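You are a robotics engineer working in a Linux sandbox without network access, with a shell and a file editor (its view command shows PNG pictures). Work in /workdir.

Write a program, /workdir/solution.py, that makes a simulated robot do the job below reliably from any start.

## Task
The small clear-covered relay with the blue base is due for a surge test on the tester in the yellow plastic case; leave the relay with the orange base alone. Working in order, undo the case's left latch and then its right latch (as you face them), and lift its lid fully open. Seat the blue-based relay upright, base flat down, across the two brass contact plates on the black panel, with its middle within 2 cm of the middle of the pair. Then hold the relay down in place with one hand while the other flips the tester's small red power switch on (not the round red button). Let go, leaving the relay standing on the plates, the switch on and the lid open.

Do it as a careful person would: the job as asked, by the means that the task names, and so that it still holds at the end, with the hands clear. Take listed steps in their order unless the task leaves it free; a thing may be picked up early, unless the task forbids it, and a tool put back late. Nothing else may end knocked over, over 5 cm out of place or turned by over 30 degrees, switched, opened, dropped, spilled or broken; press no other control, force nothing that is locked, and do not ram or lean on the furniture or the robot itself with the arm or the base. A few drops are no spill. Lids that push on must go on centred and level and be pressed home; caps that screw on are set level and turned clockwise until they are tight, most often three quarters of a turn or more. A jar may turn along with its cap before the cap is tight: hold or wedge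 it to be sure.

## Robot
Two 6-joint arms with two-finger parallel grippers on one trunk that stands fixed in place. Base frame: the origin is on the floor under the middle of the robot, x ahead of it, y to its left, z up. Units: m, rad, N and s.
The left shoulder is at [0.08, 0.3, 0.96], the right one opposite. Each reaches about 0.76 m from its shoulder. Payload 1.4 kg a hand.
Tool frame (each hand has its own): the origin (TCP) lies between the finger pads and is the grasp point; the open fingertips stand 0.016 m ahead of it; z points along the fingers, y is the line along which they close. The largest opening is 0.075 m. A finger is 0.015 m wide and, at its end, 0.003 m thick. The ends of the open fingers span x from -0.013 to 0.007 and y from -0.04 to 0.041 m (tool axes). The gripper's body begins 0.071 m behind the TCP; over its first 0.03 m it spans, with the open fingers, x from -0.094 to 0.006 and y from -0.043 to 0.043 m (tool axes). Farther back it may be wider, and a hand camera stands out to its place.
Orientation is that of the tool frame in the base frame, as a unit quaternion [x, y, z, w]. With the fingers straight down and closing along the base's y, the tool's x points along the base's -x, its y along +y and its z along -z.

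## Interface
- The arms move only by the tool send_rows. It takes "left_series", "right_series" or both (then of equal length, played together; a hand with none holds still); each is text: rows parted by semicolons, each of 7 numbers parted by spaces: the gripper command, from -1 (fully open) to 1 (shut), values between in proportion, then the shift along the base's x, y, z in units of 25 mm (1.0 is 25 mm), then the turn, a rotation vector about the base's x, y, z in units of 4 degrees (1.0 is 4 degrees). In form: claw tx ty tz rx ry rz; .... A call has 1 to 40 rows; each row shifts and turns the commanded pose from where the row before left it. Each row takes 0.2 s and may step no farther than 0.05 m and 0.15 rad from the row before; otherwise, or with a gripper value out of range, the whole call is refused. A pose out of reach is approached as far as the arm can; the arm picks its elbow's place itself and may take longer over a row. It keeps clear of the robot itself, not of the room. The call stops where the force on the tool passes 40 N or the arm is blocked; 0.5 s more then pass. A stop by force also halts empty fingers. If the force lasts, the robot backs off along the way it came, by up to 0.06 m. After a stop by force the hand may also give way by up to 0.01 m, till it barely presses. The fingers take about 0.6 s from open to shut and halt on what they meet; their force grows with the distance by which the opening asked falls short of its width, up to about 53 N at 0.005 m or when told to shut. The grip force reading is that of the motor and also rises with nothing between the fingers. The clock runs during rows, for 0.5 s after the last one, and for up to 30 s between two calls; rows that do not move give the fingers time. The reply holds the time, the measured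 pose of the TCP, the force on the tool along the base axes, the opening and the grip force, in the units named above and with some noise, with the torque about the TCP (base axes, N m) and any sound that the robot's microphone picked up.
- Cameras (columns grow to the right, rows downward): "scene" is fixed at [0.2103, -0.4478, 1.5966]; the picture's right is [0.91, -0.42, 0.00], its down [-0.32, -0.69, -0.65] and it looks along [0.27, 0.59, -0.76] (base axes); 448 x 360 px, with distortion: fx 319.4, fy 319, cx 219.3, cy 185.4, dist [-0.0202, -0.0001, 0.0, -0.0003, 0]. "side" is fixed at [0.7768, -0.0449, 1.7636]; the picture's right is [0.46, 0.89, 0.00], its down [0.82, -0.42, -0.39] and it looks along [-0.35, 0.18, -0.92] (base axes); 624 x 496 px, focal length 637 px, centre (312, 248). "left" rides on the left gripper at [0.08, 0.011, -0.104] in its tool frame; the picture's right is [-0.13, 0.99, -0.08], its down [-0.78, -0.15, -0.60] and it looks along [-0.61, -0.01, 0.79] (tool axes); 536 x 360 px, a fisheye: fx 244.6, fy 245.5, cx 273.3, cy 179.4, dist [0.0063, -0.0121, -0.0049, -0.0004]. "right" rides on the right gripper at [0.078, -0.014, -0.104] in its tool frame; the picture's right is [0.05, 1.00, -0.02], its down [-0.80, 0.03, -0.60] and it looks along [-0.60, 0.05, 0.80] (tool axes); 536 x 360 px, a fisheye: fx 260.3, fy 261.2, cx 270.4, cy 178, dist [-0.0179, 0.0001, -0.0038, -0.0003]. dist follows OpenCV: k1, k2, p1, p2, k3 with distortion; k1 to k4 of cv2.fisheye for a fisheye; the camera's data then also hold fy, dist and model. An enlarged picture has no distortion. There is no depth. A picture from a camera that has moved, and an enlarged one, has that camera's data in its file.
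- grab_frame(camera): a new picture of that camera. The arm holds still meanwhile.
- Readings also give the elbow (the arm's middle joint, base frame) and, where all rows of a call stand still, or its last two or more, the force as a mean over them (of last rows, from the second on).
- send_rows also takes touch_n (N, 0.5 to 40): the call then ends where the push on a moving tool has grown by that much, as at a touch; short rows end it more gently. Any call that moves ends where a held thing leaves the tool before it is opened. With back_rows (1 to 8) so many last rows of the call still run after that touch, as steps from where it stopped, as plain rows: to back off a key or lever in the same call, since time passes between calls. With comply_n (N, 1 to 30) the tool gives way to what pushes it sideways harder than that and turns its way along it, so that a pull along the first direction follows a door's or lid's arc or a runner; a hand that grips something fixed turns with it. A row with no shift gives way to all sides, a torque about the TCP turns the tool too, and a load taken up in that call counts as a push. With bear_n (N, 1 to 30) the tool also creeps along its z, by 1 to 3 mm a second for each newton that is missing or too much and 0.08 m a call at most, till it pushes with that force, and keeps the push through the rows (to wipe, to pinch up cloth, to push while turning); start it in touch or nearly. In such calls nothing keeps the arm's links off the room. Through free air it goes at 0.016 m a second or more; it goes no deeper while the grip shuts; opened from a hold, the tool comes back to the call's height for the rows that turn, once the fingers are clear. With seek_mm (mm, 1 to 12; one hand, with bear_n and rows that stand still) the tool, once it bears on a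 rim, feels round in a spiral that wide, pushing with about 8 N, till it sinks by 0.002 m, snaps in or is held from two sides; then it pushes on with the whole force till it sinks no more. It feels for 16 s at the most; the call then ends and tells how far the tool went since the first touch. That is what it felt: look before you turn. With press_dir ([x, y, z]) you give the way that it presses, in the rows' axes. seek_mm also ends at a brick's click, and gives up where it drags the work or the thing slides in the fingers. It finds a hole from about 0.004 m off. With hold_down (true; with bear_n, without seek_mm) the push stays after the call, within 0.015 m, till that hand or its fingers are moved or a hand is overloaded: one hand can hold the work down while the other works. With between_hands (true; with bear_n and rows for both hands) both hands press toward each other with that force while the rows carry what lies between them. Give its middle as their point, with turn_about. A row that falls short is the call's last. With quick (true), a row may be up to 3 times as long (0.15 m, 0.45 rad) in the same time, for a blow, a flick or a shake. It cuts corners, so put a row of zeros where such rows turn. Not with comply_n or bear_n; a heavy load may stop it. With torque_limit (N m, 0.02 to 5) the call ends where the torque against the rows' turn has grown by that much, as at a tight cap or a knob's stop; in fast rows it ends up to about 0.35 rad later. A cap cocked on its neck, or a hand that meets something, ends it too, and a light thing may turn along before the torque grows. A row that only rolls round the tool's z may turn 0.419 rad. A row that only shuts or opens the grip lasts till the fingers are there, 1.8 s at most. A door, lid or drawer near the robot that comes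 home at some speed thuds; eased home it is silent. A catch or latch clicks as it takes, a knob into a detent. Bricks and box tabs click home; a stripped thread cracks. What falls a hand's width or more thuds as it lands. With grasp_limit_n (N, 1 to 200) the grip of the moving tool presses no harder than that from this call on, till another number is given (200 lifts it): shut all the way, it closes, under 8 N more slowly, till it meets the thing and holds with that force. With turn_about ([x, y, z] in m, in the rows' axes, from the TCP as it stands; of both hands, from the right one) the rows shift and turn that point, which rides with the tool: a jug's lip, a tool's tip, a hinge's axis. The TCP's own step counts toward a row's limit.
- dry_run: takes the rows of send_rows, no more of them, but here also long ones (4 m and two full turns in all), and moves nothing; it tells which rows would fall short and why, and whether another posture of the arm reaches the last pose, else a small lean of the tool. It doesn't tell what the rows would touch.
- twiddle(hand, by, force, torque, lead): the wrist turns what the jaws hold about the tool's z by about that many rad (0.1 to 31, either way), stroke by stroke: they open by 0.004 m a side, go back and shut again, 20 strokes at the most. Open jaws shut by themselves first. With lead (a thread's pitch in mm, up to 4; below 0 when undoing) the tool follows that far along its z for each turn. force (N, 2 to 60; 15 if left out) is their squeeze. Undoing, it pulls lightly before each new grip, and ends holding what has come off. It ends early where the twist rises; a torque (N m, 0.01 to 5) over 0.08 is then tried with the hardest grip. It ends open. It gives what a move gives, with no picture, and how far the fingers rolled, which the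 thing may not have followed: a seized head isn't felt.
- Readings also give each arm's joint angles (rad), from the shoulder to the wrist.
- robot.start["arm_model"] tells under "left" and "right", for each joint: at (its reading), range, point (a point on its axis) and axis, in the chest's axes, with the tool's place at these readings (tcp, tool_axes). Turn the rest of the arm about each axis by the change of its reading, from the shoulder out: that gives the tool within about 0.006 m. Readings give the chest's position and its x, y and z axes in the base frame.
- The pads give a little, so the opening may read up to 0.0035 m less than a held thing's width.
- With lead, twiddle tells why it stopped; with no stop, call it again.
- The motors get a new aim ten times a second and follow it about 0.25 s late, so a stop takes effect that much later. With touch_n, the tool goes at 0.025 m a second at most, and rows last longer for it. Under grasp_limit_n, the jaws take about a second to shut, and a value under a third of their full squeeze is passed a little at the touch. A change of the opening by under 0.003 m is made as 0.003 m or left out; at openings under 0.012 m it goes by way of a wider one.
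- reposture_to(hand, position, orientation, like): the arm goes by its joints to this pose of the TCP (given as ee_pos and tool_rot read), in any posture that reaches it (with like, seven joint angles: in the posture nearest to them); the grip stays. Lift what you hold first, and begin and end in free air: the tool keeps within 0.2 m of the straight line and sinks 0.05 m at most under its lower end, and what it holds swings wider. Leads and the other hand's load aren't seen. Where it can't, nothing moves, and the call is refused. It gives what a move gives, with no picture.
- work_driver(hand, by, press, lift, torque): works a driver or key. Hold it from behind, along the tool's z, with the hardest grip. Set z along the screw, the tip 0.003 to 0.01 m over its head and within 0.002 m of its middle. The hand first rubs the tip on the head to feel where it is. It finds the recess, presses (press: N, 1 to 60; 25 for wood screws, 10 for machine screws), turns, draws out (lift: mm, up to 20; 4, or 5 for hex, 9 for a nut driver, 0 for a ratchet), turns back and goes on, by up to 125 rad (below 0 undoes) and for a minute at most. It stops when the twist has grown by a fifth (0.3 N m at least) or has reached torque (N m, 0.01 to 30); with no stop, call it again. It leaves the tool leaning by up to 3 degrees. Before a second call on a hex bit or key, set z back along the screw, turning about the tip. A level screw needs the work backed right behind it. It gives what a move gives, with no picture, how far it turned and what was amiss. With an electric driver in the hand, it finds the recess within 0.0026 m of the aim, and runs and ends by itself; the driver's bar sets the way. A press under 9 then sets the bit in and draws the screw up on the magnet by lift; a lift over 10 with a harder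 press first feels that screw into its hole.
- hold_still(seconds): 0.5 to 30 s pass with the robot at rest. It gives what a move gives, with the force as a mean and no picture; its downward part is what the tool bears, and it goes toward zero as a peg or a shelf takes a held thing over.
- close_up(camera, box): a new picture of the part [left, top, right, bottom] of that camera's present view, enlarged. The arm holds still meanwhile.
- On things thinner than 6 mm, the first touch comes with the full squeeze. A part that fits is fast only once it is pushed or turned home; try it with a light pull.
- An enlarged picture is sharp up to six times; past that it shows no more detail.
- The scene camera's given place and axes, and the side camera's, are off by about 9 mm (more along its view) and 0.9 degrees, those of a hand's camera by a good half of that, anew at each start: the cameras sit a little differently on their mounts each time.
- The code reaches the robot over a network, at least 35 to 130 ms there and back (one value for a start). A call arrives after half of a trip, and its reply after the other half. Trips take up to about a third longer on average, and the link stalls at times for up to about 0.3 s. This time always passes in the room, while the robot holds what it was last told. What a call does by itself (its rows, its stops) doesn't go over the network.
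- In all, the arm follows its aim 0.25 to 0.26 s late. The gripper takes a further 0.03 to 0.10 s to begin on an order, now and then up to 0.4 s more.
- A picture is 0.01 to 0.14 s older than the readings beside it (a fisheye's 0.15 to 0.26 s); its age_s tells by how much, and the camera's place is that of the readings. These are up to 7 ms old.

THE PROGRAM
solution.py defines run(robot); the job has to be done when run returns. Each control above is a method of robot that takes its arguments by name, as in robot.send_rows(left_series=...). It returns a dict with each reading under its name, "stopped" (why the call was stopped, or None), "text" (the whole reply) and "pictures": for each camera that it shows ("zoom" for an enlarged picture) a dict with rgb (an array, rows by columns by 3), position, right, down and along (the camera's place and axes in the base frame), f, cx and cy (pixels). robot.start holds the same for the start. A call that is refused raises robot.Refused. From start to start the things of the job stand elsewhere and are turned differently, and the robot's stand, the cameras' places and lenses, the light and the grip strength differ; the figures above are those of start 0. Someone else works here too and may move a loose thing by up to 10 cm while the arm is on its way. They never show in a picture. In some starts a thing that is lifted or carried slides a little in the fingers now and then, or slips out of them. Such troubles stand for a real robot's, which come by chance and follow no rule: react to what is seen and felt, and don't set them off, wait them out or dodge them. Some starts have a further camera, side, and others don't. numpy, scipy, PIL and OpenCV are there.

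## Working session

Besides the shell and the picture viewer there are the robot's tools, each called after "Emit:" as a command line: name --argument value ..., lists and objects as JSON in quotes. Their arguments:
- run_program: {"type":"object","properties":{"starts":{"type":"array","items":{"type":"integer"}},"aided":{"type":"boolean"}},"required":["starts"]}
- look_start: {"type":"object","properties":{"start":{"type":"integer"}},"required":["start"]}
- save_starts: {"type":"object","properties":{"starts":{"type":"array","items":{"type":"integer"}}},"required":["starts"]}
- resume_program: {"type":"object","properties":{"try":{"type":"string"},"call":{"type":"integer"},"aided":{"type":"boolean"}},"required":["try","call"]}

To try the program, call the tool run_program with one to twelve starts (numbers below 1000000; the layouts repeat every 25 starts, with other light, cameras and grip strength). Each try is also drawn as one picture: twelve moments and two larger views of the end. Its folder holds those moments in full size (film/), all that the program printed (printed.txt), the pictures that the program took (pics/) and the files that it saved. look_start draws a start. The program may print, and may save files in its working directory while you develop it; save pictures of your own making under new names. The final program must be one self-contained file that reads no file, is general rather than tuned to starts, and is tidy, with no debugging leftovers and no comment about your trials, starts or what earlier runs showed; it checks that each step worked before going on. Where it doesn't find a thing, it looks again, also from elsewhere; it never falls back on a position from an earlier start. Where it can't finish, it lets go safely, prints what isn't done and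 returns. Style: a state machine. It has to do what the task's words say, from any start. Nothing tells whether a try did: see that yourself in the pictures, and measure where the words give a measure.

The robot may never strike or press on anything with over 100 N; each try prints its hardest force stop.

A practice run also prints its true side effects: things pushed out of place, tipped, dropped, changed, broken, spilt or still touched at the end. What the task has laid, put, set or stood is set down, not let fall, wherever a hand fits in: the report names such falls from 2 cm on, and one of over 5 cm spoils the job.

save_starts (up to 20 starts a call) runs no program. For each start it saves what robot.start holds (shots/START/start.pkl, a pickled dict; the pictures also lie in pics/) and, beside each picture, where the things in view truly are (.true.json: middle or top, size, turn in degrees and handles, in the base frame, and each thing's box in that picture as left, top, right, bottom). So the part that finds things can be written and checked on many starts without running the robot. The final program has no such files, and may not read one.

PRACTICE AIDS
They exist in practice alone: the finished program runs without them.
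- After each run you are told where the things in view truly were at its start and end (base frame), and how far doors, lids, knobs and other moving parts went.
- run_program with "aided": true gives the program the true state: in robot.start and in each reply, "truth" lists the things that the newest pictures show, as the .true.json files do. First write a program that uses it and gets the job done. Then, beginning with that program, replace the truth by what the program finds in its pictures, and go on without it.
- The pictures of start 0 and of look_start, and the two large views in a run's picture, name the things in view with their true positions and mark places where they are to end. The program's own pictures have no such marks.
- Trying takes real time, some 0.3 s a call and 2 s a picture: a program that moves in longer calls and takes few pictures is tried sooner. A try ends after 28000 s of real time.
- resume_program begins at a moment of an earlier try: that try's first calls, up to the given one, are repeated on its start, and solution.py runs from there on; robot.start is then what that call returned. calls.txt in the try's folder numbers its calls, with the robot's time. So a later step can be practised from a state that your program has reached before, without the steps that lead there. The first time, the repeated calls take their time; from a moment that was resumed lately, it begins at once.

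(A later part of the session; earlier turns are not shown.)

```bash
cd /workdir && cat src/e_job.py
```

```text
# --------------------------------------------------------------------------------------------------------- job

class State(enum.Enum):
    SURVEY = "finding the tester and the relays"
    LEFT_LATCH = "undoing the left latch"
    RIGHT_LATCH = "undoing the right latch"
    OPEN_LID = "opening the lid"
    SEAT_RELAY = "seating the relay on the plates"
    SWITCH_ON = "switching on while the relay is held down"
    PUT_BACK = "putting the tester back in its place"
    CHECK = "checking the result"
    MAKE_ROOM = "setting the relay aside"
    BRING_NEAR = "sliding the tester within reach"
    DONE = "done"


STEPS = list(State)[:8]
MOST_VISITS = 9

HARDEST_GRIP, RELAY_GRIP, KEEPER_GRIP = 200, 25, 15
# The relay is held down harder after each vain push at the lever, which also keeps the tester from sliding.
HOLD_DOWN_FORCES = 7, 20
PRISE_SPREAD, FLIP_SPREAD = 0.017, 0.008
LIFT = 0.035 * Z
RELAY_SPHERES = np.array([(x, y, z) for x in (-10, 10) for y in (-10, 10) for z in (-19, 0, 19)]) * MM
SEAT_TOLERANCE = 0.012
# How far from its shoulder an arm still works with ease at the open lid, the plates and before the switch.
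LID_REACH, SEAT_REACH, HOLD_REACH, HOLD_ACROSS_REACH, FLIP_REACH = 0.67, 0.635, 0.715, 0.5, 0.59
LEEWAY = 0.015
# How far the tester may ever be drawn forward from its place, and pushed back from it.
MOST_DRAW, MOST_PUSH = 0.25, 0.05
# How much the tester turns (rad per m) as its handle is drawn to one side.
TURN_PER_SIDE_PULL = 1.7


def cheapest(costs):
    """From an array of costs for each arm: the arm and the index of the least; None and None if all are infinite."""
    arm = min(costs, key=lambda key: costs[key].min())
    return (arm, costs[arm].argmin()) if np.isfinite(costs[arm].min()) else (None, None)


def stand_off(p, R):
    """Where the hand waits before it closes in on a relay."""
    return p - 0.045 * R[..., 2] + 0.03 * Z, R


def pinch(R, height, short):
    """The tool's pose, or many, in the frame of a relay that it takes so many mm above and short of its middle."""
    return Pose(mm(0, 0, height) - short * MM * R[..., 2], R)


def relay_grasps():
    """Sets of ways to take the relay, each with the opening that it needs and with its cost."""
    across = tool_axes(*grid((0, 90, 180, 270), range(0, 181, 5), (0, 180)))
    endwise = tool_axes(*grid(range(0, 360, 10), (90,), (-90, 90)))
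    kinds = (across, 12, 56, 0), (across, 12, 46, 1.5), (across, -10, 46, 2), (endwise, 0, 72, 2)
    for R, height, opening, cost in kinds:
        yield pinch(R, height, 4), opening * MM, cost
        yield pinch(R, height, 13), opening * MM, cost + 1


def resting(places, axes):
    """The poses of a relay that rests on any of some places with its axes so, turned any way about the vertical."""
    R = turn(Z, np.arange(0, 360, 10) * DEG) @ axes
    return Pose(np.repeat(places, len(R), 0) + abs(axes[2]) @ RELAY_HALF * Z, np.tile(R, (len(places), 1, 1)))


class Job:
    """The state machine.

    Each state has a method of its name, which does one step, checks it, and gives the next state or raises Setback.
    """

    def __init__(self, robot):
        self.scene = Scene(robot)
        self.done = set()
        self.home, self.relay_stand, self.pushes = None, None, 0

    def run(self):
        state, visits = State.SURVEY, collections.Counter()
        while state is not State.DONE and visits[state] < MOST_VISITS:
            self.scene.variety = 0.2 * visits[state]
            visits[state] += 1
            try:
                self.clear_hands()
                if state is not State.SURVEY:
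                    self.scene.track_tester()
                state = getattr(self, state.name.lower())()
            except Setback as setback:
                print(f"Setback in {state.value}: {setback}.")
                self.let_go()
        if state is not State.DONE:
            self.give_up()

    def after(self, *finished):
        """Note steps as done. Gives the first step that isn't."""
        self.done.update(finished)
        return next((step for step in STEPS if step not in self.done), State.DONE)

    def clear_hands(self):
        for arm in self.scene.arms:
            self.scene.park(arm)

    def let_go(self):
        """Stop pushing, release what is pinched and draw the fingers off it."""
        for arm in self.scene.arms:
            try:
                arm.relax()
                if len(arm.load) and arm.gap() > 0.02:
                    arm.feel(arm.pose().shifted(-0.2 * Z), -Z, 0.2)
                arm.load = arm.load[:0]
                if arm.gap() > arm.opening + 0.005:
                    arm.grip(min(arm.gap() + 0.02, FULL_OPENING))
                if arm.distance(arm.pose().p) > 0.3:
                    arm.nudge(0.015 * Z - 0.035 * arm.pose().R[:, 2])
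            except Setback as setback:
                print(f"Setback in letting go: {setback}.")

    def give_up(self):
        try:
            self.clear_hands()
            self.put_back()
            self.clear_hands()
        except Setback:
            self.let_go()
        print("Not done: " + "; ".join(step.value for step in STEPS if step not in self.done) + ".")

    # The states.

    def survey(self):
        scene = self.scene
        scene.find_tester()
        for arm in scene.arms:
            scene.calibrate(arm)
            if arm.distance(scene.tester.p) < 0.8:
                scene.register(arm)
            scene.park(arm)
        scene.orange, scene.relay = scene.search(orange, False), scene.search(blue, True)
        if not scene.relay:
            raise Setback("the relay with the blue base isn't in sight")
        self.relay_stand = scene.relay.p
        return self.after(State.SURVEY)

    def left_latch(self):
        return self.undo_latch("left", State.LEFT_LATCH)

    def right_latch(self):
        return self.undo_latch("right", State.RIGHT_LATCH)

    def undo_latch(self, name, step):
        """Slip the shut fingertips in behind the hasp, prise it off its keeper by opening them, and sweep it down."""
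        scene, tester, x = self.scene, self.scene.tester, LATCH_X[name]
        swerve, first, last, roll = grid(range(-20, 21, 10), range(20, 46, 5), range(25, 51, 5), (-90, 90))
        R = tool_axes(scene.back() + swerve, first, roll)
        way = [(tester(mm(x, y, z)) - R @ TIP, R) for y, z in ((-150, 165), (-125, 128), (-111, 126))]
        heel_to_lid = np.maximum(-R[:, :, 0] @ tester.R[:, 1], 0)
        cost = 2 * abs(swerve) + 6 * heel_to_lid + 1.5 * abs(first - 25 * DEG) + 0.3 * abs(last - 45 * DEG)
        for angle in range(20, 181, 20):
            R = tool_axes(scene.back() + swerve, first + (last - first) * angle / 180, roll)
            on_leg = on_hasp(name, angle * DEG, np.interp(angle, (20, 60), (0.05, 0.038)))
            way.append((tester(on_leg) - R @ (TIP - 0.012 * X), R))

        def plan(ignored):
            touched = ("body", "hasps", "lid")
            return cheapest({arm: cost + np.max([scene.strain(arm, p, R, 0, touched, ignored) for p, R in way], 0)
                             for arm in scene.arms})

        arm, choice = plan(())
        tab = [on_hasp(name, np.linspace(0, np.pi, 20), 0.054) + side * X for side in (-0.013, 0, 0.013)]
        if not arm or scene.relay and relay_box(scene.relay).distance(tester(np.vstack(tab))).min() < 0.008:
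            return State.MAKE_ROOM if plan(("relay",))[0] else State.BRING_NEAR
        above, ready, against_lid, *sweep = (Pose(p[choice], R[choice]) for p, R in way)
        scene.travel(arm, above, 0)
        if hasp_hangs_open(scene.register(arm), tester, name):
            return self.after(step)
        arm.reach(ready)
        arm.nudge(against_lid.p - ready.p + 0.01 * tester.R[:, 1], step=0.004)
        for _ in range(4):
            arm.line(arm.leaning(Pose(arm.pose().p, ready.R), tester.R @ [0, 4, -12]), step=0.004)
            if tester.local(arm.pose()(TIP))[2] < 0.118:
                break
        for opening in (0.0035, 0.007, 0.011):
            arm.grip(opening, grasp_limit_n=HARDEST_GRIP)
        arm.relax()
        arm.opening = PRISE_SPREAD / np.cos(first[choice])
        arm.nudge(tester.R @ mm(0, -16, 0), step=0.005)
        arm.opening = 0
        arm.line(sweep[0])
        if tester.local(arm.pose()(TIP))[1] > -0.125:
            raise Setback("the hasp doesn't come off its keeper")
        arm.line(*sweep[1:], step=0.01)
        forward = tester.R @ mm(0, -10, 0)
        arm.line(arm.pose().shifted(forward - 0.02 * arm.pose().R[:, 2]), above.shifted(forward))
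        if not hasp_hangs_open(scene.register(arm), tester, name):
            raise Setback("the hasp doesn't hang open")
        return self.after(step)

    def open_lid(self):
        """Pinch a keeper on the lid's front and lead it round the hinge, till the lid's own weight takes it home."""
        scene, tester = self.scene, self.scene.tester
        if scene.lid:
            scene.measure_lid(scene.nearer_arm(tester.p))
            if scene.lid == LID_OPEN:
                return self.after(State.OPEN_LID)
        side, swerve, first, last, end = grid((-1, 1), range(-15, 16, 5), (55, 60, 65), range(50, 91, 10),
                                              (105,) if scene.lid else (93, 96, 99, 102))
        keeper = mm(0, -126, 113) + np.outer(np.sign(side), mm(LATCH_X["right"], 0, 0))
        arc = [(tester(HINGE + np.einsum("nij,nj->ni", turn(X, -angle), keeper - HINGE)),
                tool_axes(scene.back() + (angle / end) ** 3 * swerve, first + (angle / end) ** 2 * (last - first)))
               for angle in np.linspace(scene.lid, end, 21)]
        before = arc[0][0] + tester.R @ mm(0, -55, 20), arc[0][1]
        arm, choice = cheapest({
            arm: scene.strain(arm, *before, 0.04) + 3 * abs(swerve) + abs(first - 60 * DEG) + 0.5 * last - 3 * end
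            + np.max([scene.strain(arm, p, R, 0.04, ("body",), ("lid",)) for p, R in arc[::5]], 0)
            for arm in scene.arms})
        if not arm:
            return State.BRING_NEAR
        before, *arc = (Pose(p[choice], R[choice]) for p, R in [before] + arc)
        if scene.lid:
            scene.turn_camera_on(arm, tester(HINGE), 0.36, 0)
            scene.register(arm)
        scene.travel(arm, before, 0.04)
        if not scene.lid:
            scene.register(arm)
        arm.reach(arc[0].shifted(tester.R @ mm(0, -6, 2)))
        arm.nudge(0.007 * tester.R[:, 1])
        arm.nudge((arc[0].p - arm.pose().p) * Z)
        arm.grip(0, grasp_limit_n=KEEPER_GRIP * (1 + 2 * scene.variety))
        if not 0.009 < arm.gap() < 0.021:
            raise Setback("the fingers missed the lid's keeper")
        self.home = self.home or tester
        try:
            arm.line(*arc[1:], step=0.009)
        except Setback as setback:
            print(f"The lid's swing ended early: {setback}.")
        arm.grip(0.04)
        arm.line(arm.pose().shifted(0.03 * Z - 0.04 * arm.pose().R[:, 2]))
        scene.measure_lid(arm)
        if not scene.lid:
            self.done -= {State.LEFT_LATCH, State.RIGHT_LATCH}
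        return self.after(State.OPEN_LID) if scene.lid == LID_OPEN else self.after()

    def seat_relay(self):
        """Stand the relay on the plates. If no hand can do so at one go, first put it where that is easier."""
        scene = self.scene
        self.find_relay()
        if self.seated():
            return self.after(State.SEAT_RELAY)
        if not self.within_reach(State.SEAT_RELAY, scene.tester, LEEWAY):
            return State.BRING_NEAR
        if self.move_relay(seat=True):
            return self.after(State.SEAT_RELAY) if self.seated() else State.SEAT_RELAY
        if scene.on_panel(scene.relay) and not self.within_reach(State.SEAT_RELAY, scene.tester, -0.08):
            return State.BRING_NEAR
        return State.MAKE_ROOM

    def switch_on(self):
        """Press the relay down with one hand's fingertips while the other's push the lever over."""
        tester = self.scene.tester
        if self.pushes and self.lever_is_on():
            return self.after(State.SWITCH_ON)
        if not self.within_reach(State.SWITCH_ON, tester, LEEWAY):
            return State.BRING_NEAR
        holder, flipper = self.hands_for_switching(tester, LEEWAY)
        before_lever, push = self.poise_at_switch(flipper)
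        above_relay = self.hold_down(holder)
        if not above_relay:
            self.done.discard(State.SEAT_RELAY)
            return State.SEAT_RELAY
        self.flip(flipper, push)
        flipper.line(flipper.pose().shifted(-0.015 * push.R[:, 2]), before_lever)
        holder.relax()
        holder.line(above_relay)
        return State.SWITCH_ON

    def put_back(self):
        home, tester = self.home or self.scene.tester, self.scene.tester
        if norm(home.p - tester.p) > 0.02 and norm(home(HANDLE) - tester(HANDLE)) > 0.012:
            self.slide_tester(home(HANDLE) - tester(HANDLE))
            return State.PUT_BACK
        return self.after(State.PUT_BACK)

    def check(self):
        scene = self.scene
        arm = scene.nearer_arm(scene.tester(PLATES))
        scene.turn_camera_on(arm, scene.tester(PLATES), 0.26)
        scene.register(arm)
        scene.relay = scene.spot(scene.masked(arm.view(scene.tester(PLATES), 0.11)), blue)
        scene.park(arm)
        if not self.seated(0.017):
            self.done -= {State.SEAT_RELAY, State.PUT_BACK}
            return State.SEAT_RELAY
        return self.after(State.CHECK)

    def make_room(self):
        """Stand the relay on a free spot. If it is too close before the tester for that, first push the tester back."""
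        scene = self.scene
        self.find_relay()
        if self.move_relay(seat=False):
            return self.after()
        shift = scene.tester.R @ mm(-15, 45, 0)
        hemmed_in = -0.21 < scene.tester.local(scene.relay.p)[1] < -0.11
        if not hemmed_in or (self.home or scene.tester).local(scene.tester.p + shift)[1] > MOST_PUSH:
            scene.relay = None
            raise Setback("no hand can get at the relay")
        self.slide_tester(shift)
        return State.MAKE_ROOM

    def bring_near(self):
        """Slide the tester by as little as brings the rest of the job within reach, keeping it off the relays."""
        scene, tester = self.scene, self.scene.tester
        footprint = [scene.obstacles(scene.left)[name] for name in ("body", "handle", "hasps")]

        def drawn(shift):
            R = turn(Z, TURN_PER_SIDE_PULL * shift @ tester.R[:, 0]) @ tester.R
            return Pose(tester(HANDLE) + shift - R @ HANDLE, R)

        def clears(shift, relay):
            if not relay or scene.on_panel(relay):
                return True
            swept = np.vstack([drawn(part).local(relay(RELAY_SPHERES)) for part in np.linspace(0.3 * shift, shift, 8)])
            return min(box.distance(tester(swept)).min() for box in footprint) > 0.02

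        shifts = sorted((mm(x, y, 0) for x in range(-80, 21, 10) for y in range(-240, -29, 10)),
                        key=lambda shift: norm(shift * [1.5, 1, 0]))
< truncated lines 328-342 >
...hether the arms would do a step with ease if the tester stood at a pose."""
        scene = self.scene
        if step is State.OPEN_LID:
            return min(scene.nearest(tester(mm(x, 140, 0))) for x in LATCH_X.values()) < LID_REACH + leeway
        if step is State.SEAT_RELAY:
            places = [PLATES] + ([scene.tester.local(scene.relay.p)] if scene.on_panel(scene.relay) else [])
            return max(scene.nearest(tester(place)) for place in places) < SEAT_REACH + leeway
        return step is not State.SWITCH_ON or bool(self.hands_for_switching(tester, leeway))

    # The relay.

    def find_relay(self):
        self.scene.relay = self.scene.relay or self.scene.search(blue, True)
        self.clear_hands()
        if not self.scene.relay:
            raise Setback("the relay with the blue base isn't in sight")

    def seated(self, tolerance=SEAT_TOLERANCE):
        relay = self.scene.relay
        return relay and relay.R[2, 2] > 0.9 and norm((relay.p - self.scene.tester(PLATES))[:2]) < tolerance

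    def handling(self, arm, opening, held, relay):
        """What it costs an arm to come to a resting relay, hold it and leave; for many grasps or many resting poses."""
        p, R = relay.p + (relay.R @ held.p[..., None])[..., 0], relay.R @ held.R
        return sum(share * self.scene.strain(arm, place, R, opening, (), ("relay",))
                   for share, place in ((1, p), (0.5, p + LIFT), (0.5, stand_off(p, R)[0])))

    def relay_goals(self, seat):
        """Sets of poses for the relay, each with the cost of going on from there, and the most wanted set first.

        They are: on the plates, upright on the table, and lying so that it can be stood up with the next move.
        """
        scene, home = self.scene, self.home or self.scene.tester
        plates = [scene.tester(PLATES)] * seat
        things = scene.obstacles(scene.left, ("table", "relay", "arm")).values()
        rows = sorted({-0.243, min(home.local(self.relay_stand)[1], -0.243)}, reverse=True)
        spots = [home(x * MM * X + y * Y) for y in rows for x in (110, 80, 40, 150, 0, -40, -80)]
        spots = [spot for spot in spots if min(thing.distance(spot + 0.04 * Z) for thing in things) > 0.05]
        for places in filter(None, (plates, spots)):
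            yield resting(places, np.eye(3)), 0
        if scene.relay.R[2, 2] < 0.9 and plates + spots:
            upright, lying = resting(plates + spots, np.eye(3)), resting(spots + plates, turn(X, np.pi / 2))
            grasps = [pinch(R, 12, 4) for R in tool_axes(*grid((270,), range(35, 66, 5), (0, 180)))]
            yield lying, np.min([self.handling(arm, 0.056, held, lying) + self.handling(arm, 0.056, held, upright).min()
                                 for arm in scene.arms for held in grasps], 0)

    def plan_move(self, seat, poised):
        """The easiest way to put the relay at a goal: an arm, its opening, and its pose here and there; or None."""
        scene, takes = self.scene, []
        for arm, (held, opening, cost) in itertools.product(scene.arms, relay_grasps()):
            p, R = scene.relay(held.p), scene.relay.R @ held.R
            end_on = abs(unit(scene.relay.local(stand_off(p, R)[0] + R @ arm.mount.p))[:, 2]) > 0.9
            change = np.minimum(norm(rotation_vector(R @ arm.pose().R.T), axis=1) / 0.2, 1) if arm is poised else 2
            costs = cost + self.handling(arm, opening, held, scene.relay) + 0.7 * end_on + 0.5 * change
            takes += [(costs[i], arm, opening, Pose(held.p[i], held.R[i])) for i in np.flatnonzero(np.isfinite(costs))]
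        for goals, onward in self.relay_goals(seat):
            plan, least = None, np.inf
            for cost, arm, opening, held in sorted(takes, key=lambda take: take[0]):
                if cost + np.min(onward) >= least:
                    break
                costs = cost + self.handling(arm, opening, held, goals) + onward + np.linspace(0, 0.3, len(goals.p))
                if costs.min() < least:
                    goal = Pose(goals.p[costs.argmin()], goals.R[costs.argmin()])
                    plan, least = (arm, opening, scene.relay @ held, goal @ held), costs.min()
            if plan:
                return plan
        return None

    def move_relay(self, seat):
        """Take the relay, set it down at a goal and look at it there. False if no arm can do that."""
        scene, arm = self.scene, None
        for _ in range(5):
            plan = self.plan_move(seat, arm)
            if not plan:
                return False
            poised, (arm, opening, take, put) = arm, plan
            waiting = Pose(*stand_off(take.p, take.R))
            way = norm(waiting(arm.mount.p) - arm.pose()(arm.mount.p)) + norm(waiting.p - arm.pose().p)
            if arm is poised and way < 0.06:
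                break
            scene.park(scene.other(arm))
            scene.travel(arm, waiting, opening)
            self.look_at_relay(arm)
        else:
            raise Setback("the relay doesn't stay where it is seen")
        arm.opening = opening
        held = take.inverse() @ scene.relay
        arm.reach(take.shifted(0.5 * (waiting.p - take.p)), tolerance=0.004)
        self.look_at_relay(arm, line_up=False)
        miss = scene.relay.p - take(held.p)
        if norm(miss) > 0.01:
            raise Setback("the relay has moved")
        arm.nudge(take.p + miss - arm.pose().p)
        arm.settle(take.shifted(miss))
        scene.relay = None
        arm.grip(0, grasp_limit_n=RELAY_GRIP)
        if not -0.009 < arm.gap() - 2 * abs(held.R[1]) @ RELAY_HALF < 0.003:
            raise Setback("the fingers missed the relay")
        arm.load = np.c_[held(RELAY_SPHERES), [0.012] * len(RELAY_SPHERES)]
        arm.nudge(LIFT)
        scene.travel(arm, put.shifted(LIFT), speed=0.6)
        if scene.on_panel(put):
            scene.register(arm)
        arm.settle(put.shifted(LIFT), tolerance=0.004)
        if arm.gap() < 0.02:
            raise Setback("the relay slipped from the fingers")
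        skid = 0.005 * put.R[:, 2] * (X + Y)
        if not arm.feel(put.shifted(-skid), -Z, 0.02):
            raise Setback("nothing takes the relay's weight")
        arm.load = arm.load[:0]
        arm.grip(opening)
        arm.nudge(stand_off(put.p, put.R)[0] - put.p)
        scene.relay = put @ held
        self.look_at_relay(arm)
        return True

    def look_at_relay(self, arm, line_up=True):
        """Find the relay anew from close by. It is forgotten if it isn't there."""
        scene, expected = self.scene, self.scene.relay
        scene.relay = None
        if line_up:
            scene.register(arm, needed=scene.on_panel(expected))
        for radius in (0.07, 0.25):
            view = scene.masked(arm.view(expected.p, radius))
            found = scene.spot(view, blue, expected)
            if found:
                break
        else:
            raise Setback("the relay isn't where it was")
        found, _ = best_of(fit(view, relay_model(blue, True), found, 0.015, (lean, lean, 0.1), search=search)
                           for lean, search in ((0, 0), (0.03, 0), (0.03, 0.03), (0.03, 0.08)))
        floor = PLATES[2] if scene.on_panel(found) else 0
        level = Rotation.align_vectors(Z, found.R @ np.round(found.R[2]))[0].as_matrix() @ found.R
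        scene.relay = Pose([*found.p[:2], scene.tester.p[2] + floor + abs(level[2]) @ RELAY_HALF], level)
        arm.correct(scene.relay @ found.inverse() @ arm.pose())

    # The switch.

    def hands_for_switching(self, tester, leeway):
        """The arms that hold the relay and flip the switch with the tester at a pose; None if they don't reach."""
        scene = self.scene
        for holder, reach in ((scene.right, HOLD_REACH), (scene.left, HOLD_ACROSS_REACH)):
            if (holder.distance(tester(PLATES)) < reach + leeway
                    and scene.other(holder).distance(tester(SWITCH_PIVOT - 0.14 * Y)) < FLIP_REACH + leeway):
                return holder, scene.other(holder)
        return None

    def poise_at_switch(self, arm):
        """Bring the fingertips to where the lever shows just below them. Gives that pose, and the one to push from."""
        scene, tester = self.scene, self.scene.tester
        swerve, tilt = grid(range(-25, 26, 5), range(35, 76, 5))
        R = tool_axes(scene.back() + swerve, tilt)
        height = np.outer(np.interp(tilt / DEG, (50, 70), (0.0165, 0.018)), Z)
        way = [tester(SWITCH_PIVOT + y * Y) + height - R @ TIP for y in (-0.012, 0.005)]
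        cost = sum(scene.strain(arm, p, R, FLIP_SPREAD, ("body", "switch")) for p in way)
        cost += 1.5 * abs(swerve) + 0.7 * abs(tilt - 50 * DEG)
        if np.isinf(cost.min()):
            raise Setback("the hand can't get at the switch")
        push = Pose(way[0][cost.argmin()], R[cost.argmin()])
        swerve, tilt, farther = grid(range(-25, 26, 5), range(25, 51, 5), range(8))
        R = tool_axes(scene.back() + swerve, tilt)
        sight_line = turn(Y, 16 * DEG) @ unit(-arm.mount.p)
        p = tester(SWITCH_PIVOT) - (R @ sight_line) * (0.2 + 0.02 * farther / DEG)[:, None] - R @ arm.mount.p
        cost = scene.strain(arm, p, R, FLIP_SPREAD)
        cost += 2 * norm(rotation_vector(R @ push.R.T), axis=1) + 8 * norm(p - push.p, axis=1)
        if np.isinf(cost.min()):
            raise Setback("the hand has no place to look at the switch from")
        before = Pose(p[cost.argmin()], R[cost.argmin()])
        scene.travel(arm, before, FLIP_SPREAD)
        scene.register(arm)
        if norm(arm.pose().p - before.p) > 0.015:
            arm.reach(before, tolerance=0.005)
            scene.register(arm)
        pose, support = find_lever(scene.masked(arm.view(tester(SWITCH_PIVOT), 0.05)), tester, False)
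        if support > LEVER_SUPPORT:
            arm.correct(tester @ pose.inverse() @ arm.pose())
        return before, push

    def lever_is_on(self):
        """Look down on the lever. Where that doesn't settle it, go by the click that it gave."""
        scene, pivot = self.scene, self.scene.tester(SWITCH_PIVOT)
        arm = scene.nearer_arm(pivot)
        scene.turn_camera_on(arm, pivot, 0.26)
        scene.register(arm)
        view = scene.masked(arm.view(pivot, 0.05))
        scene.park(arm)
        off, on = (find_lever(view, scene.tester, state)[1] for state in (False, True))
        return on > off if abs(on - off) > 0.2 else scene.rig.clicked()

    def hold_down(self, arm):
        """Press on the relay's top. Gives the pose that the hand came from, or None if the relay isn't seated."""
        scene = self.scene
        swerve, tilt, roll = grid(range(-30, 31, 10), range(0, 81, 5), (-90, -45, 0, 45, 90))
        R = tool_axes(bearing(scene.relay.p - arm.foot) + swerve, tilt, roll)
        from_top = abs(R[:, 2, :2]) @ mm(5, 2)[:, None] * Z - R @ TIP
        aloof = 0.025 * Z - 0.03 * unit((scene.relay.p - arm.foot) * [1, 1, 0])
        top = scene.relay(RELAY_HALF * Z)
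        cost = sum(scene.strain(arm, top + from_top + off, R, 0, ("relay",)) for off in (0, aloof))
        cost += abs(swerve) + abs(tilt - 20 * DEG) + 0.3 * abs(roll)
        if np.isinf(cost.min()):
            raise Setback("the hand can't get over the relay")
        on_top = Pose(from_top[cost.argmin()], R[cost.argmin()])
        above = on_top.shifted(top + aloof)
        scene.travel(arm, above, 0)
        self.look_at_relay(arm)
        if not self.seated(0.013):
            return None
        on_top = on_top.shifted(scene.relay(RELAY_HALF * Z))
        arm.reach(on_top.shifted(0.025 * Z), tolerance=0.004)
        if not arm.feel(on_top, -Z, 0.008):
            raise Setback("the fingertips missed the relay's top")
        force = np.interp(self.pushes, (0, 3), HOLD_DOWN_FORCES)
        arm.line(arm.leaning(arm.corrected(arm.aim), -force * Z), step=0.005)
        if norm(arm.pose()(TIP) - on_top(TIP)) > 0.014:
            raise Setback("the fingertips slid on the relay's top")
        return above

    def flip(self, arm, push):
        """Feel for the lever, then push ever harder till it clicks or yields."""
        back, rig = self.scene.tester.R[:, 1], self.scene.rig
        rig.sounds.clear()
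        self.pushes += 1
        arm.reach(push.shifted(-0.014 * back))
        arm.feel(push, back, 0.007)
        touch, pressing = arm.pose(), arm.corrected(arm.aim)
        direction = unit(back + np.interp(push.R[2, 2], (-0.6, -0.35), (0, 0.9)) * push.R[:, 2])
        for force in range(2, 31, 2):
            off_line = arm.pose()(TIP) - push(TIP)
            off_line -= off_line @ back * back
            if rig.clicked() or (arm.pose()(TIP) - touch(TIP)) @ back > 0.016 or norm(off_line) > 0.013:
                break
            pressing = pressing.shifted(-0.5 * off_line)
            arm.line(arm.leaning(pressing, force * direction))
        arm.relax()

    # The tester.

    def slide_tester(self, shift):
        """Pinch the carrying handle and draw it along the table by a shift; slowly if the relay rides on the plates."""
        scene, tester = self.scene, self.scene.tester
        self.home = self.home or tester
        swerve, tilt, roll = grid(range(-10, 11, 5), range(25, 71, 5), (-90, 90))
        R = tool_axes(scene.back() + swerve, tilt, roll)
        moving = ("handle", "hasps", "body", "lid", "switch", "button") + ("relay",) * int(scene.on_panel(scene.relay))
        way = [tester(HANDLE) - away * R[..., 2] for away in (0.075, 0.004)]
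        arm, choice = cheapest({
            arm: sum(scene.strain(arm, p, R, 0.034, ("handle", "hasps", "body")) for p in way)
            + scene.strain(arm, way[1] + shift, R, 0.034, (), moving) + 2 * abs(swerve) + abs(tilt - 40 * DEG)
            for arm in scene.arms})
        if not arm:
            raise Setback("no hand can get at the tester's handle")
        above, take = (Pose(p[choice], R[choice]) for p in way)
        scene.travel(arm, above, 0.034)
        scene.register(arm)
        arm.reach(take.shifted(-0.025 * take.R[:, 2]))
        arm.nudge(0.025 * take.R[:, 2])
        arm.grip(0, grasp_limit_n=HARDEST_GRIP)
        if not 0.011 < arm.gap() < 0.022:
            raise Setback("the fingers missed the handle")
        start, force = arm.pose(), 6 * unit(shift)
        for _ in range(40):
            miss = (start.p + shift - arm.pose().p) * [1, 1, 0]
            if norm(miss) < 0.006 or norm(force) > 30 or arm.gap() < 0.011:
                break
            on_way = Pose([*(arm.pose().p + unit(miss) * min(norm(miss), 0.02))[:2], start.p[2]], start.R)
            arm.line(arm.leaning(on_way, force - 3 * Z), step=0.0015 if scene.on_panel(scene.relay) else 0.006)
            force += 100 * (on_way.p - arm.pose().p) * [1, 1, 0]
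        arm.relax()
        moved = (arm.pose().p - start.p) * [1, 1, 0]
        arm.grip(0.034)
        arm.nudge(above.p - take.p)
        scene.move_tester(tester.shifted(moved))


def run(robot):
    Job(robot).run()
```

```bash
cd /workdir && ls runs/045_start233/film runs/045_start233/pics | head -90; sed -n 60,108p runs/045_start233/calls.txt | tr '\n' ';'
```

```text
runs/045_start233/film:
00_0s.png
01_17s.png
02_37s.png
03_61s.png
04_86s.png
05_106s.png
06_129s.png
07_163s.png
08_196s.png
09_256s.png
10_302s.png
11_344s.png

runs/045_start233/pics:
000_left.json
000_left.png
000_right.json
000_right.png
000_scene.json
000_scene.png
000_side.json
000_side.png
006_side.json
006_side.png
007_scene.json
007_scene.png
010_left.json
010_left.png
011_left.json
011_left.png
015_right.json
015_right.png
016_right.json
016_right.png
018_zoom.json
018_zoom.png
019_zoom.json
019_zoom.png
021_side.json
021_side.png
024_right.json
024_right.png
042_right.json
042_right.png
045_side.json
045_side.png
047_right.json
047_right.png
064_right.json
064_right.png
067_side.json
067_side.png
069_left.json
069_left.png
086_left.json
086_left.png
088_side.json
088_side.png
089_scene.json
089_scene.png
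090_side.json
090_side.png
093_left.json
093_left.png
094_zoom.json
094_zoom.png
097_zoom.json
097_zoom.png
104_left.json
104_left.png
121_side.json
121_side.png
123_right.json
123_right.png
127_left.json
127_left.png
128_zoom.json
128_zoom.png
130_zoom.json
130_zoom.png
136_left.json
136_left.png
147_left.json
147_left.png
148_zoom.json
148_zoom.png
151_side.json
151_side.png
153_left.json
60 117.5 s send_rows;61 120.3 s send_rows;62 128.9 s send_rows;63 133.5 s send_rows;64 134.8 s send_rows;65 136.5 s send_rows;66 140.0 s send_rows;67 140.0 s grab_frame;68 141.8 s send_rows;69 141.9 s grab_frame;70 142.0 s grab_frame;71 162.6 s grab_frame;72 166.6 s send_rows;73 166.6 s grab_frame;74 174.7 s close_up;75 178.4 s send_rows;76 178.5 s close_up;77 182.4 s send_rows;78 183.2 s send_rows;79 185.2 s send_rows;80 186.5 s send_rows;81 190.6 s send_rows;82 190.6 s grab_frame;83 195.8 s send_rows;84 196.8 s send_rows;85 197.6 s send_rows;86 198.3 s send_rows;87 199.1 s send_rows;88 200.3 s send_rows;89 201.3 s send_rows;90 202.3 s send_rows;91 203.3 s send_rows;92 204.3 s send_rows;93 205.7 s send_rows;94 207.1 s send_rows;95 207.9 s send_rows;96 211.1 s send_rows;97 211.2 s grab_frame;98 213.9 s send_rows;99 213.9 s grab_frame;100 226.9 s send_rows;101 230.1 s send_rows;102 230.2 s grab_frame;103 234.6 s close_up;104 238.4 s send_rows;105 238.5 s close_up;106 242.4 s send_rows;107 244.6 s send_rows;108 245.8 s send_rows;
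```

```bash
cd /workdir && cat dev/mk.sh; ls dev; sed -n 1,400p src/c_*.py
```

```text
# usage: mk.sh [max setbacks] [stop after state] : dev/prog.py = the program; solution.py = the program + logging wrapper
cd /workdir && cat src/[a-e]_*.py > dev/prog.py && sed -e "s/^_MAXSET = .*/_MAXSET = ${1:-99}/" -e "s/^_STOP = .*/_STOP = '$2'/" dev/wrap.py | cat dev/prog.py - ${X:+dev/$X} > solution.py && python3 -m py_compile solution.py
ba.pkl
ba.py
ba2.py
ba3.py
ba4.py
base.py
common.py
cr.py
drop.py
e1.py
e2.py
e3.py
e4.py
e5.py
e6.py
ed.py
fake.py
fk.sh
fl.py
head.py
hs.py
lag.py
lag2.py
last.sh
lat.py
lay.py
lg.sh
meet.py
mk.sh
mkres.py
prog.py
reg.pkl
rs.py
sh.py
sm.py
sv.py
t.py
t1.py
t10.py
t19.py
t2.py
t20.py
t21.py
t22.py
t23.py
t24.py
t25.py
t3.py
t30.py
t31.py
t4.pkl
t4.py
t40.py
t41.py
t42.py
t43.py
t44.py
t45.py
t46.py
t5.py
t6.py
t7.py
t8.py
t9.py
v
vis.py
wrap.py
x1.py
x2.py
x_both.py
x_drop.py
x_noside.py
x_slide.py


# ------------------------------------------------------------------------------------------------------ motion

JOINT_LOW = np.array([-2.58, -1.536, 0.24, -1.536, -1.536, -2.059])
JOINT_HIGH = np.array([2.58, 2.059, 3.054, 1.536, 1.536, 2.059])
STIFFNESS = np.array([80, 80, 80, 10, 10, 10.0])
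SHOULDER_OUT, UPPER_ARM, FOREARM, FOREARM_BEND, WRIST_LINK = 0.02, 0.264, 0.25224, 0.24017, 0.074
WRIST_TO_TCP = mm(44, 0, 166.3)
TIP = mm(0, 0, 16)
FULL_OPENING = 0.075
# The likely size of an arm's errors (its joints, its place, its tool's axes), and of those of one sighting of it.
ARM_ERRORS = np.repeat([2 * DEG, 8 * MM, 0.6 * DEG], [6, 3, 3])
SIGHTING_ERRORS = np.repeat([2.5 * MM, 0.6 * DEG], 3)

# Spheres (x, y, z, radius in mm, tool frame) that wrap one finger, whose pad is at y = 0, and the rest of the hand.
FINGER_SPHERES = np.array([(3, 2, 14, 2), (-3, 2, 14, 2), (3, 3, 2, 3), (-13, 3, 2, 3), (3, 4, -10, 4),
                           (-23, 4, -10, 4), (-10, 4, -10, 4), (0, 7, -25, 7), (-17, 7, -25, 7), (-35, 7, -26, 7),
                           (-3, 10, -45, 11), (-28, 10, -45, 11), (-54, 10, -45, 11), (-82, 10, -60, 11)]) * MM
HAND_SPHERES = np.array([(x, y, -84, 18) for x in (-10, -44, -78) for y in (-30, 0, 30)]
                        + [(-44, 0, -115, 36), (-44, 0, -165, 42), (40, 0, -125, 15), (5, 0, -135, 15)]) * MM
CAMERA_RADIUS = 0.021


class Setback(Exception):
    """A step could not be done, or did not have its effect."""


def tool_axes(heading, tilt, roll=0.0):
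    """The tool's axes when its fingers lean by tilt from straight down toward a heading; takes arrays too."""
    return turn(Z, heading) @ turn(Y, np.pi - np.asarray(tilt)) @ turn(Z, roll)


def grid(*ranges):
    """Every combination of some lists of angles in degrees, as one flat array in radians for each list."""
    return [values.ravel() * DEG for values in np.meshgrid(*ranges)]


class Box:
    """An obstacle: a box with corners given in mm in the frame of a pose."""

    def __init__(self, pose, low, high):
        self.pose, self.half = pose @ Pose((mm(*low) + mm(*high)) / 2), (mm(*high) - mm(*low)) / 2

    def distance(self, points):
        beyond = abs(self.pose.local(points)) - self.half
        return norm(np.maximum(beyond, 0), axis=-1) + np.minimum(beyond.max(-1), 0)


class Hollow:
    """An obstacle: one box with another cut out of it."""

    def __init__(self, solid, hole):
        self.solid, self.hole = solid, hole

    def distance(self, points):
        return np.maximum(self.solid.distance(points), -self.hole.distance(points))


class Balls:
    """An obstacle made of spheres."""

    def __init__(self, centres, radii):
        self.centres, self.radii = centres, radii

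    def distance(self, points):
        squares = (points ** 2).sum(-1)[..., None] - 2 * points @ self.centres.T + (self.centres ** 2).sum(-1)
        return (np.sqrt(np.maximum(squares, 0)) - self.radii).min(-1)


class Rig:
    """The link to the robot: it keeps the newest readings and the sounds heard."""

    def __init__(self, robot):
        self.robot, self.readings, self.sounds = robot, dict(robot.start), []

    def call(self, control, **arguments):
        try:
            reply = getattr(self.robot, control)(**arguments)
        except self.robot.Refused as refusal:
            raise Setback(f"{control} was refused: {refusal}") from None
        self.readings.update(reply)
        if reply.get("heard"):
            self.sounds.append(str(reply["heard"]))
        return reply

    def clicked(self):
        return "click" in " ".join(self.sounds)


class Camera:
    """One of the robot's cameras. Its views get the pose that it is believed to have."""

    def __init__(self, rig, name):
        self.rig, self.name, self.whole = rig, name, View(rig.robot.start["pictures"][name])

    def view(self, point=None, radius=None):
        """A new view; with a point and a radius, an enlarged one of that ball if it is in sight."""
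        picture = None
        if point is not None:
            half = self.whole.f * np.arctan(radius / norm(point - self.whole.pose.p))
            low, high = np.clip(self.whole.project(point) + [[-half], [half]], 0, self.whole.size).astype(int)
            if (high - low).min() > max(half / 2, 12):
                reply = self.rig.call("close_up", camera=self.name, box=low.tolist() + high.tolist())
                picture = reply["pictures"]["zoom"]
        view = View(picture or self.rig.call("grab_frame", camera=self.name)["pictures"][self.name])
        view.pose = self.whole.pose
        return view


class Chain:
    """The kinematics of an arm whose joints are off by a bias, and whose tool is off by an offset and a skew."""

    def __init__(self, foot):
        self.foot, self.bias, self.offset, self.skew = foot, np.zeros(6), np.zeros(3), np.eye(3)

    def joints(self, p, R):
        """The joint angles for a tool pose, or for many. Beyond the arm's reach the elbow comes out straight."""
        R = R @ self.skew.T
        wrist = p - self.offset - R @ WRIST_TO_TCP - self.foot
        yaw = np.arctan2(wrist[..., 1], wrist[..., 0])
        M = turn(Z, -yaw) @ R
        pitch = np.arctan2(M[..., 0, 2], M[..., 2, 2]) % (2 * np.pi)
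        out = np.hypot(wrist[..., 0], wrist[..., 1]) - SHOULDER_OUT - WRIST_LINK * np.sin(pitch)
        up = wrist[..., 2] - WRIST_LINK * np.cos(pitch)
        cosine = (out ** 2 + up ** 2 - UPPER_ARM ** 2 - FOREARM ** 2) / (2 * UPPER_ARM * FOREARM)
        bend = np.arccos(np.clip(cosine, -1, 1))
        lift = np.arctan2(out, up) - np.arctan2(FOREARM * np.sin(bend), UPPER_ARM + FOREARM * np.cos(bend))
        elbow = bend + FOREARM_BEND
        return np.stack([yaw, lift, elbow, pitch - lift - elbow, -np.arcsin(np.clip(M[..., 1, 2], -1, 1)),
                         np.arctan2(M[..., 1, 0], M[..., 1, 1])], -1) - self.bias

    def links(self, q):
        """For joint angles: the TCP, the tool's axes, and the places of shoulder, elbow and wrist."""
        q = q + self.bias
        plane = turn(Z, q[..., 0])
        pitches = np.cumsum(q[..., 1:4], -1) - [0, FOREARM_BEND, 0]
        places = [self.foot + self.offset + SHOULDER_OUT * plane[..., 0]]
        for i, length in enumerate((UPPER_ARM, FOREARM, WRIST_LINK)):
            pitch = pitches[..., i, None]
            places.append(places[-1] + length * (np.sin(pitch) * plane[..., 0] + np.cos(pitch) * Z))
        R = plane @ turn(Y, pitches[..., 2]) @ turn(X, q[..., 4]) @ turn(Z, q[..., 5])
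        return places[-1] + R @ WRIST_TO_TCP, R @ self.skew, places[:3]

    def tool(self, q):
        return Pose(*self.links(q)[:2])

    def jacobian(self, q):
        """How the tool shifts (three rows) and turns (three more) with each joint."""
        now, (p, R, _) = self.tool(q), self.links(q + 1e-5 * np.eye(6))
        return np.hstack([p - now.p, rotation_vector(R @ now.R.T)]).T / 1e-5


class Arm(Chain):
    """One arm. Its methods take and give true poses: the readings, corrected by what the hand's camera has seen."""

    def __init__(self, rig, side):
        super().__init__(np.add(rig.readings["chest position"], [*rig.readings["arm_model"][side]["point"][0][:2], 0]))
        self.rig, self.side, self.ideal = rig, side, Chain(self.foot)
        self.errors, self.doubt = np.zeros(len(ARM_ERRORS)), np.diag(ARM_ERRORS ** 2)
        self.aim = self.reading()
        self.opening = min(self.gap(), FULL_OPENING)
        self.camera = Camera(rig, side)
        self.mount = self.aim.inverse() @ self.camera.whole.pose
        self.load = np.zeros((0, 4))
        self.random = np.random.default_rng(0)

    def reading(self):
        readings = self.rig.readings
        return Pose(readings[self.side + "_ee_pos"], Rotation.from_quat(readings[self.side + "_tool_rot"]).as_matrix())

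    def corrected(self, pose):
        return self.tool(self.ideal.joints(pose.p, pose.R))

    def pose(self):
        return self.corrected(self.reading())

    def gap(self):
        return self.rig.readings[self.side + "_opening"]

    def distance(self, point):
        return norm((point - self.foot)[:2])

    def posture(self, pose=None):
        pose = pose or self.pose()
        return self.joints(pose.p, pose.R)

    def spheres(self, q, opening):
        """The centres and radii of spheres that wrap the fingers (first), the hand, its load and the arm."""
        finger = FINGER_SPHERES + [0, opening / 2, 0, 0]
        hand = np.vstack([finger, finger * [1, -1, 1, 1], HAND_SPHERES, [*self.mount.p, CAMERA_RADIUS], self.load])
        p, R, (shoulder, elbow, wrist) = self.links(q)
        arm = [elbow + share * (wrist - elbow) for share in (0, 0.25, 0.5, 0.75, 1)] + [(shoulder + 2 * elbow) / 3]
        centres = np.concatenate([p[..., None, :] + hand[:, :3] @ np.swapaxes(R, -1, -2), np.stack(arm, -2)], -2)
        return centres, np.r_[hand[:, 3], [0.045] * len(arm)]

    def clearance(self, q, obstacles, opening, touched=()):
        """The arm's distance from each obstacle and, leaving out the fingers, from each thing they may touch."""
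        centres, radii = self.spheres(q, opening)
        skip = 2 * len(FINGER_SPHERES)
        gaps = [(thing.distance(centres) - radii).min(-1) for thing in obstacles]
        gaps += [(thing.distance(centres[..., skip:, :]) - radii[skip:]).min(-1) for thing in touched]
        return np.stack(gaps, -1)

    def parts(self):
        """The fingers, the hand's body, the forearm and the upper arm, as convex parts that can hide things."""
        pose, (_, _, (shoulder, elbow, wrist)) = self.pose(), self.links(self.posture())
        hand = fingers(self.gap()) + [block((-94, -48, -101), (9, 48, -71)), block((-84, -38, -210), (-4, 38, -101))]
        knob = block((-40, -40, -40), (40, 40, 40))
        return [pose(part) for part in hand] + [np.vstack([knob + elbow, knob + end]) for end in (wrist, shoulder)]

    def view(self, point=None, radius=None):
        self.camera.whole.pose = self.pose() @ self.mount
        return self.camera.view(point, radius)

    def learn(self, pose):
        """Refine the estimate of the arm's lasting errors by a pose that the hand is seen at (a Kalman filter)."""
        reading = self.reading()
        effects = np.hstack([self.ideal.jacobian(self.posture()), block_diag(np.eye(3), reading.R)])
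        surprise = np.r_[pose.p - reading.p, rotation_vector(pose.R @ reading.R.T)] - effects @ self.errors
        weight = np.linalg.inv(effects @ self.doubt @ effects.T + np.diag(SIGHTING_ERRORS ** 2))
        gain = self.doubt @ effects.T @ weight / max(surprise @ weight @ surprise / 20, 1)
        self.errors, self.doubt = self.errors + gain @ surprise, self.doubt - gain @ effects @ self.doubt
        self.bias = self.errors[:6]
        self.correct(pose)

    def correct(self, pose):
        """Take note that the hand is really at a pose."""
        believed = self.pose()
        self.offset, self.skew = self.offset + pose.p - believed.p, self.skew @ believed.R.T @ pose.R

    def forget_correction(self):
        self.offset, self.skew = self.errors[6:9], turn(self.errors[9:])

    def send(self, poses, rest=0, **options):
        """Command one row for each pose, and some more that stand still."""
        claw = np.clip(1 - 2 * self.opening / FULL_OPENING, -1, 1)
        aims = [self.ideal.tool(self.posture(pose)) for pose in poses]
        aims += [aims[-1] if aims else self.aim] * rest
        for first in range(0, len(aims), 40):
            batch = aims[first:first + 40]
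            rows = [np.r_[claw, (b.p - a.p) / 0.025, rotation_vector(b.R @ a.R.T) / (4 * DEG)]
                    for a, b in zip([self.aim] + batch, batch)]
            series = ";".join(" ".join(f"{value:.5f}" for value in row) for row in rows)
            reply = self.rig.call("send_rows", **{self.side + "_series": series}, **options)
            stopped = reply["stopped"] or next((reply[key] for key in reply if "out of reach" in key), None)
            self.aim = self.reading() if stopped else batch[-1]
            if stopped and not reply["stopped"]:
                self.command_present_pose()
            if stopped:
                raise Setback(f"the {self.side} arm was stopped: {stopped}")

    def command_present_pose(self):
        """After a row has fallen short the commanded pose is unknown. Make it the measured one."""
        position, orientation, like = (list(self.rig.readings[f"{self.side}_{name}"])
                                       for name in ("ee_pos", "tool_rot", "joint angles"))
        self.rig.call("reposture_to", hand=self.side, position=position, orientation=orientation, like=like)

    def line(self, *goals, step=0.012, **options):
        """Move the commanded pose straight from goal to goal, at most a step in each row."""
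        poses = []
        for a, b in zip((self.corrected(self.aim),) + goals, goals):
            spin = rotation_vector(b.R @ a.R.T)
            count = int(max(norm(b.p - a.p) / step, norm(spin) / min(6 * step, 0.13))) + 1
            poses += [Pose(a.p + (b.p - a.p) * k / count, turn(spin, k / count) @ a.R) for k in range(1, count + 1)]
        self.send(poses, **options)

    def grip(self, opening, **options):
        self.opening = opening
        self.send([], rest=3, **options)

    def settle(self, goal, tolerance=0.002, tries=5):
        """In free air, lead the soft joints on till the tool has really got to a goal close by."""
        for _ in range(tries):
            now, aim = self.pose(), self.corrected(self.aim)
            if norm(goal.p - now.p) < tolerance:
                break
            if norm(goal.p - aim.p) > 0.04:
                raise Setback(f"something holds the {self.side} hand back")
            self.line(Pose(aim.p + 0.8 * (goal.p - now.p), turn(rotation_vector(goal.R @ now.R.T), 0.5) @ aim.R))

    def nudge(self, by, **options):
        self.line(self.corrected(self.aim).shifted(by), **options)

    def reach(self, goal, **options):
        """Go straight to a goal through free air."""
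        self.line(goal)
        self.settle(goal, **options)

    def feel(self, goal, direction, doubt):
        """Creep along a direction, keeping to the line through a goal. True if something near the goal stops it."""
        trail = []
        for _ in range(30):
            miss = goal.p - self.pose().p
            trail.append(miss @ direction)
            if trail[-1] < -doubt:
                return False
            steps = 2 if trail[-1] < 0.004 else 3
            if len(trail) > steps + 1 and np.ptp(trail[-1 - steps:]) < (0.0012 * steps if trail[-1] < doubt else MM):
                return trail[-1] < doubt
            aside = miss - trail[-1] * direction
            self.nudge(direction * np.clip((trail[-1] - 0.004) / 2, 0.003, 0.012) + 0.5 * aside * (norm(aside) > MM))
        return False

    def leaning(self, pose, force):
        """The pose to command so that the springy joints push with a force while the tool stays at a pose."""
        q = self.posture(pose)
        return self.tool(np.clip(q + force @ self.jacobian(q)[:3] / STIFFNESS, JOINT_LOW, JOINT_HIGH))

    def relax(self):
        """Stop pushing: command the pose that the tool is at."""
        self.line(self.pose())

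    def route(self, goal, obstacles, opening, room):
        """Postures that lead to a goal with that much room to spare, found on a small random map; else None."""
        ends = np.clip([self.posture(), self.posture(goal)], JOINT_LOW, JOINT_HIGH)
        end_room = self.clearance(ends, obstacles, opening) - 0.003
        metric = np.array([0.6, 0.6, 0.4, 0.25, 0.2, 0.1])

        def free(q):
            away = norm((q[:, None] - ends) * metric, axis=-1)[..., None]
            needed = np.minimum((end_room + 4 * room * away).min(1), room)
            return (self.clearance(q, obstacles, opening) > needed).all(1)

        random = self.random
        p, R, _ = self.links(ends[0] + random.uniform(-0.3, 1.3, (300, 1)).clip(0, 1) * (ends[1] - ends[0]))
        wide = random.uniform(0.1, 1, (300, 1))
        via = self.joints(p + wide * (random.normal(0, 0.08, (300, 3)) + 0.2 * Z + 0.2 * (self.foot - p)), R)
        via = np.clip(via + wide * random.normal(0, 0.1, via.shape), JOINT_LOW + 0.1, JOINT_HIGH - 0.1)
        nodes = np.vstack([ends, via[free(via)][:70]])
        lengths = norm((nodes[:, None] - nodes) * metric, axis=-1)
        costs, cleared = lengths + 0.03, set()
        while True:
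            total, parent = dijkstra(costs, indices=1, return_predecessors=True)
            if np.isinf(total[0]):
                return None
            chain = [0]
            while chain[-1] != 1:
                chain.append(parent[chain[-1]])
            legs = {(a, b): np.linspace(nodes[a], nodes[b], int(lengths[a, b] / 0.012) + 2)[1:]
                    for a, b in zip(chain, chain[1:])}
            for (a, b), leg in legs.items():
                if (a, b) in cleared or free(leg).all():
                    cleared.add((a, b))
                else:
                    costs[a, b] = costs[b, a] = np.inf
            if cleared.issuperset(legs):
                return np.vstack(list(legs.values()))

    def travel(self, goal, obstacles, opening=None, speed=1.0):
        """Go to a goal round the obstacles, easing off at both ends."""
        opening = self.opening if opening is None else opening
        for room in (0.03, 0.02, 0.01):
            way = self.route(goal, obstacles, max(opening, self.gap()), room)
            if way is not None:
                break
        else:
            raise Setback(f"the {self.side} arm has no free way")
        way = np.vstack([self.posture(), way])
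        p, R, _ = self.links(way)
        spins = norm(rotation_vector(R[1:] @ np.swapaxes(R[:-1], 1, 2)), axis=1)
        rows = np.r_[0, np.maximum(norm(np.diff(p, axis=0), axis=1) / 0.04, spins / 0.12).cumsum()] / speed
        paces = np.arange(int(rows[-1]) + 3)
        paces = np.minimum(np.minimum(paces, paces[::-1]) + 1, 3).cumsum()
        q = np.column_stack([np.interp(paces / paces[-1] * rows[-1], rows, column) for column in way.T])
        self.opening = opening
        self.line(*(Pose(*pose) for pose in zip(*self.links(q)[:2])), step=0.048)
```

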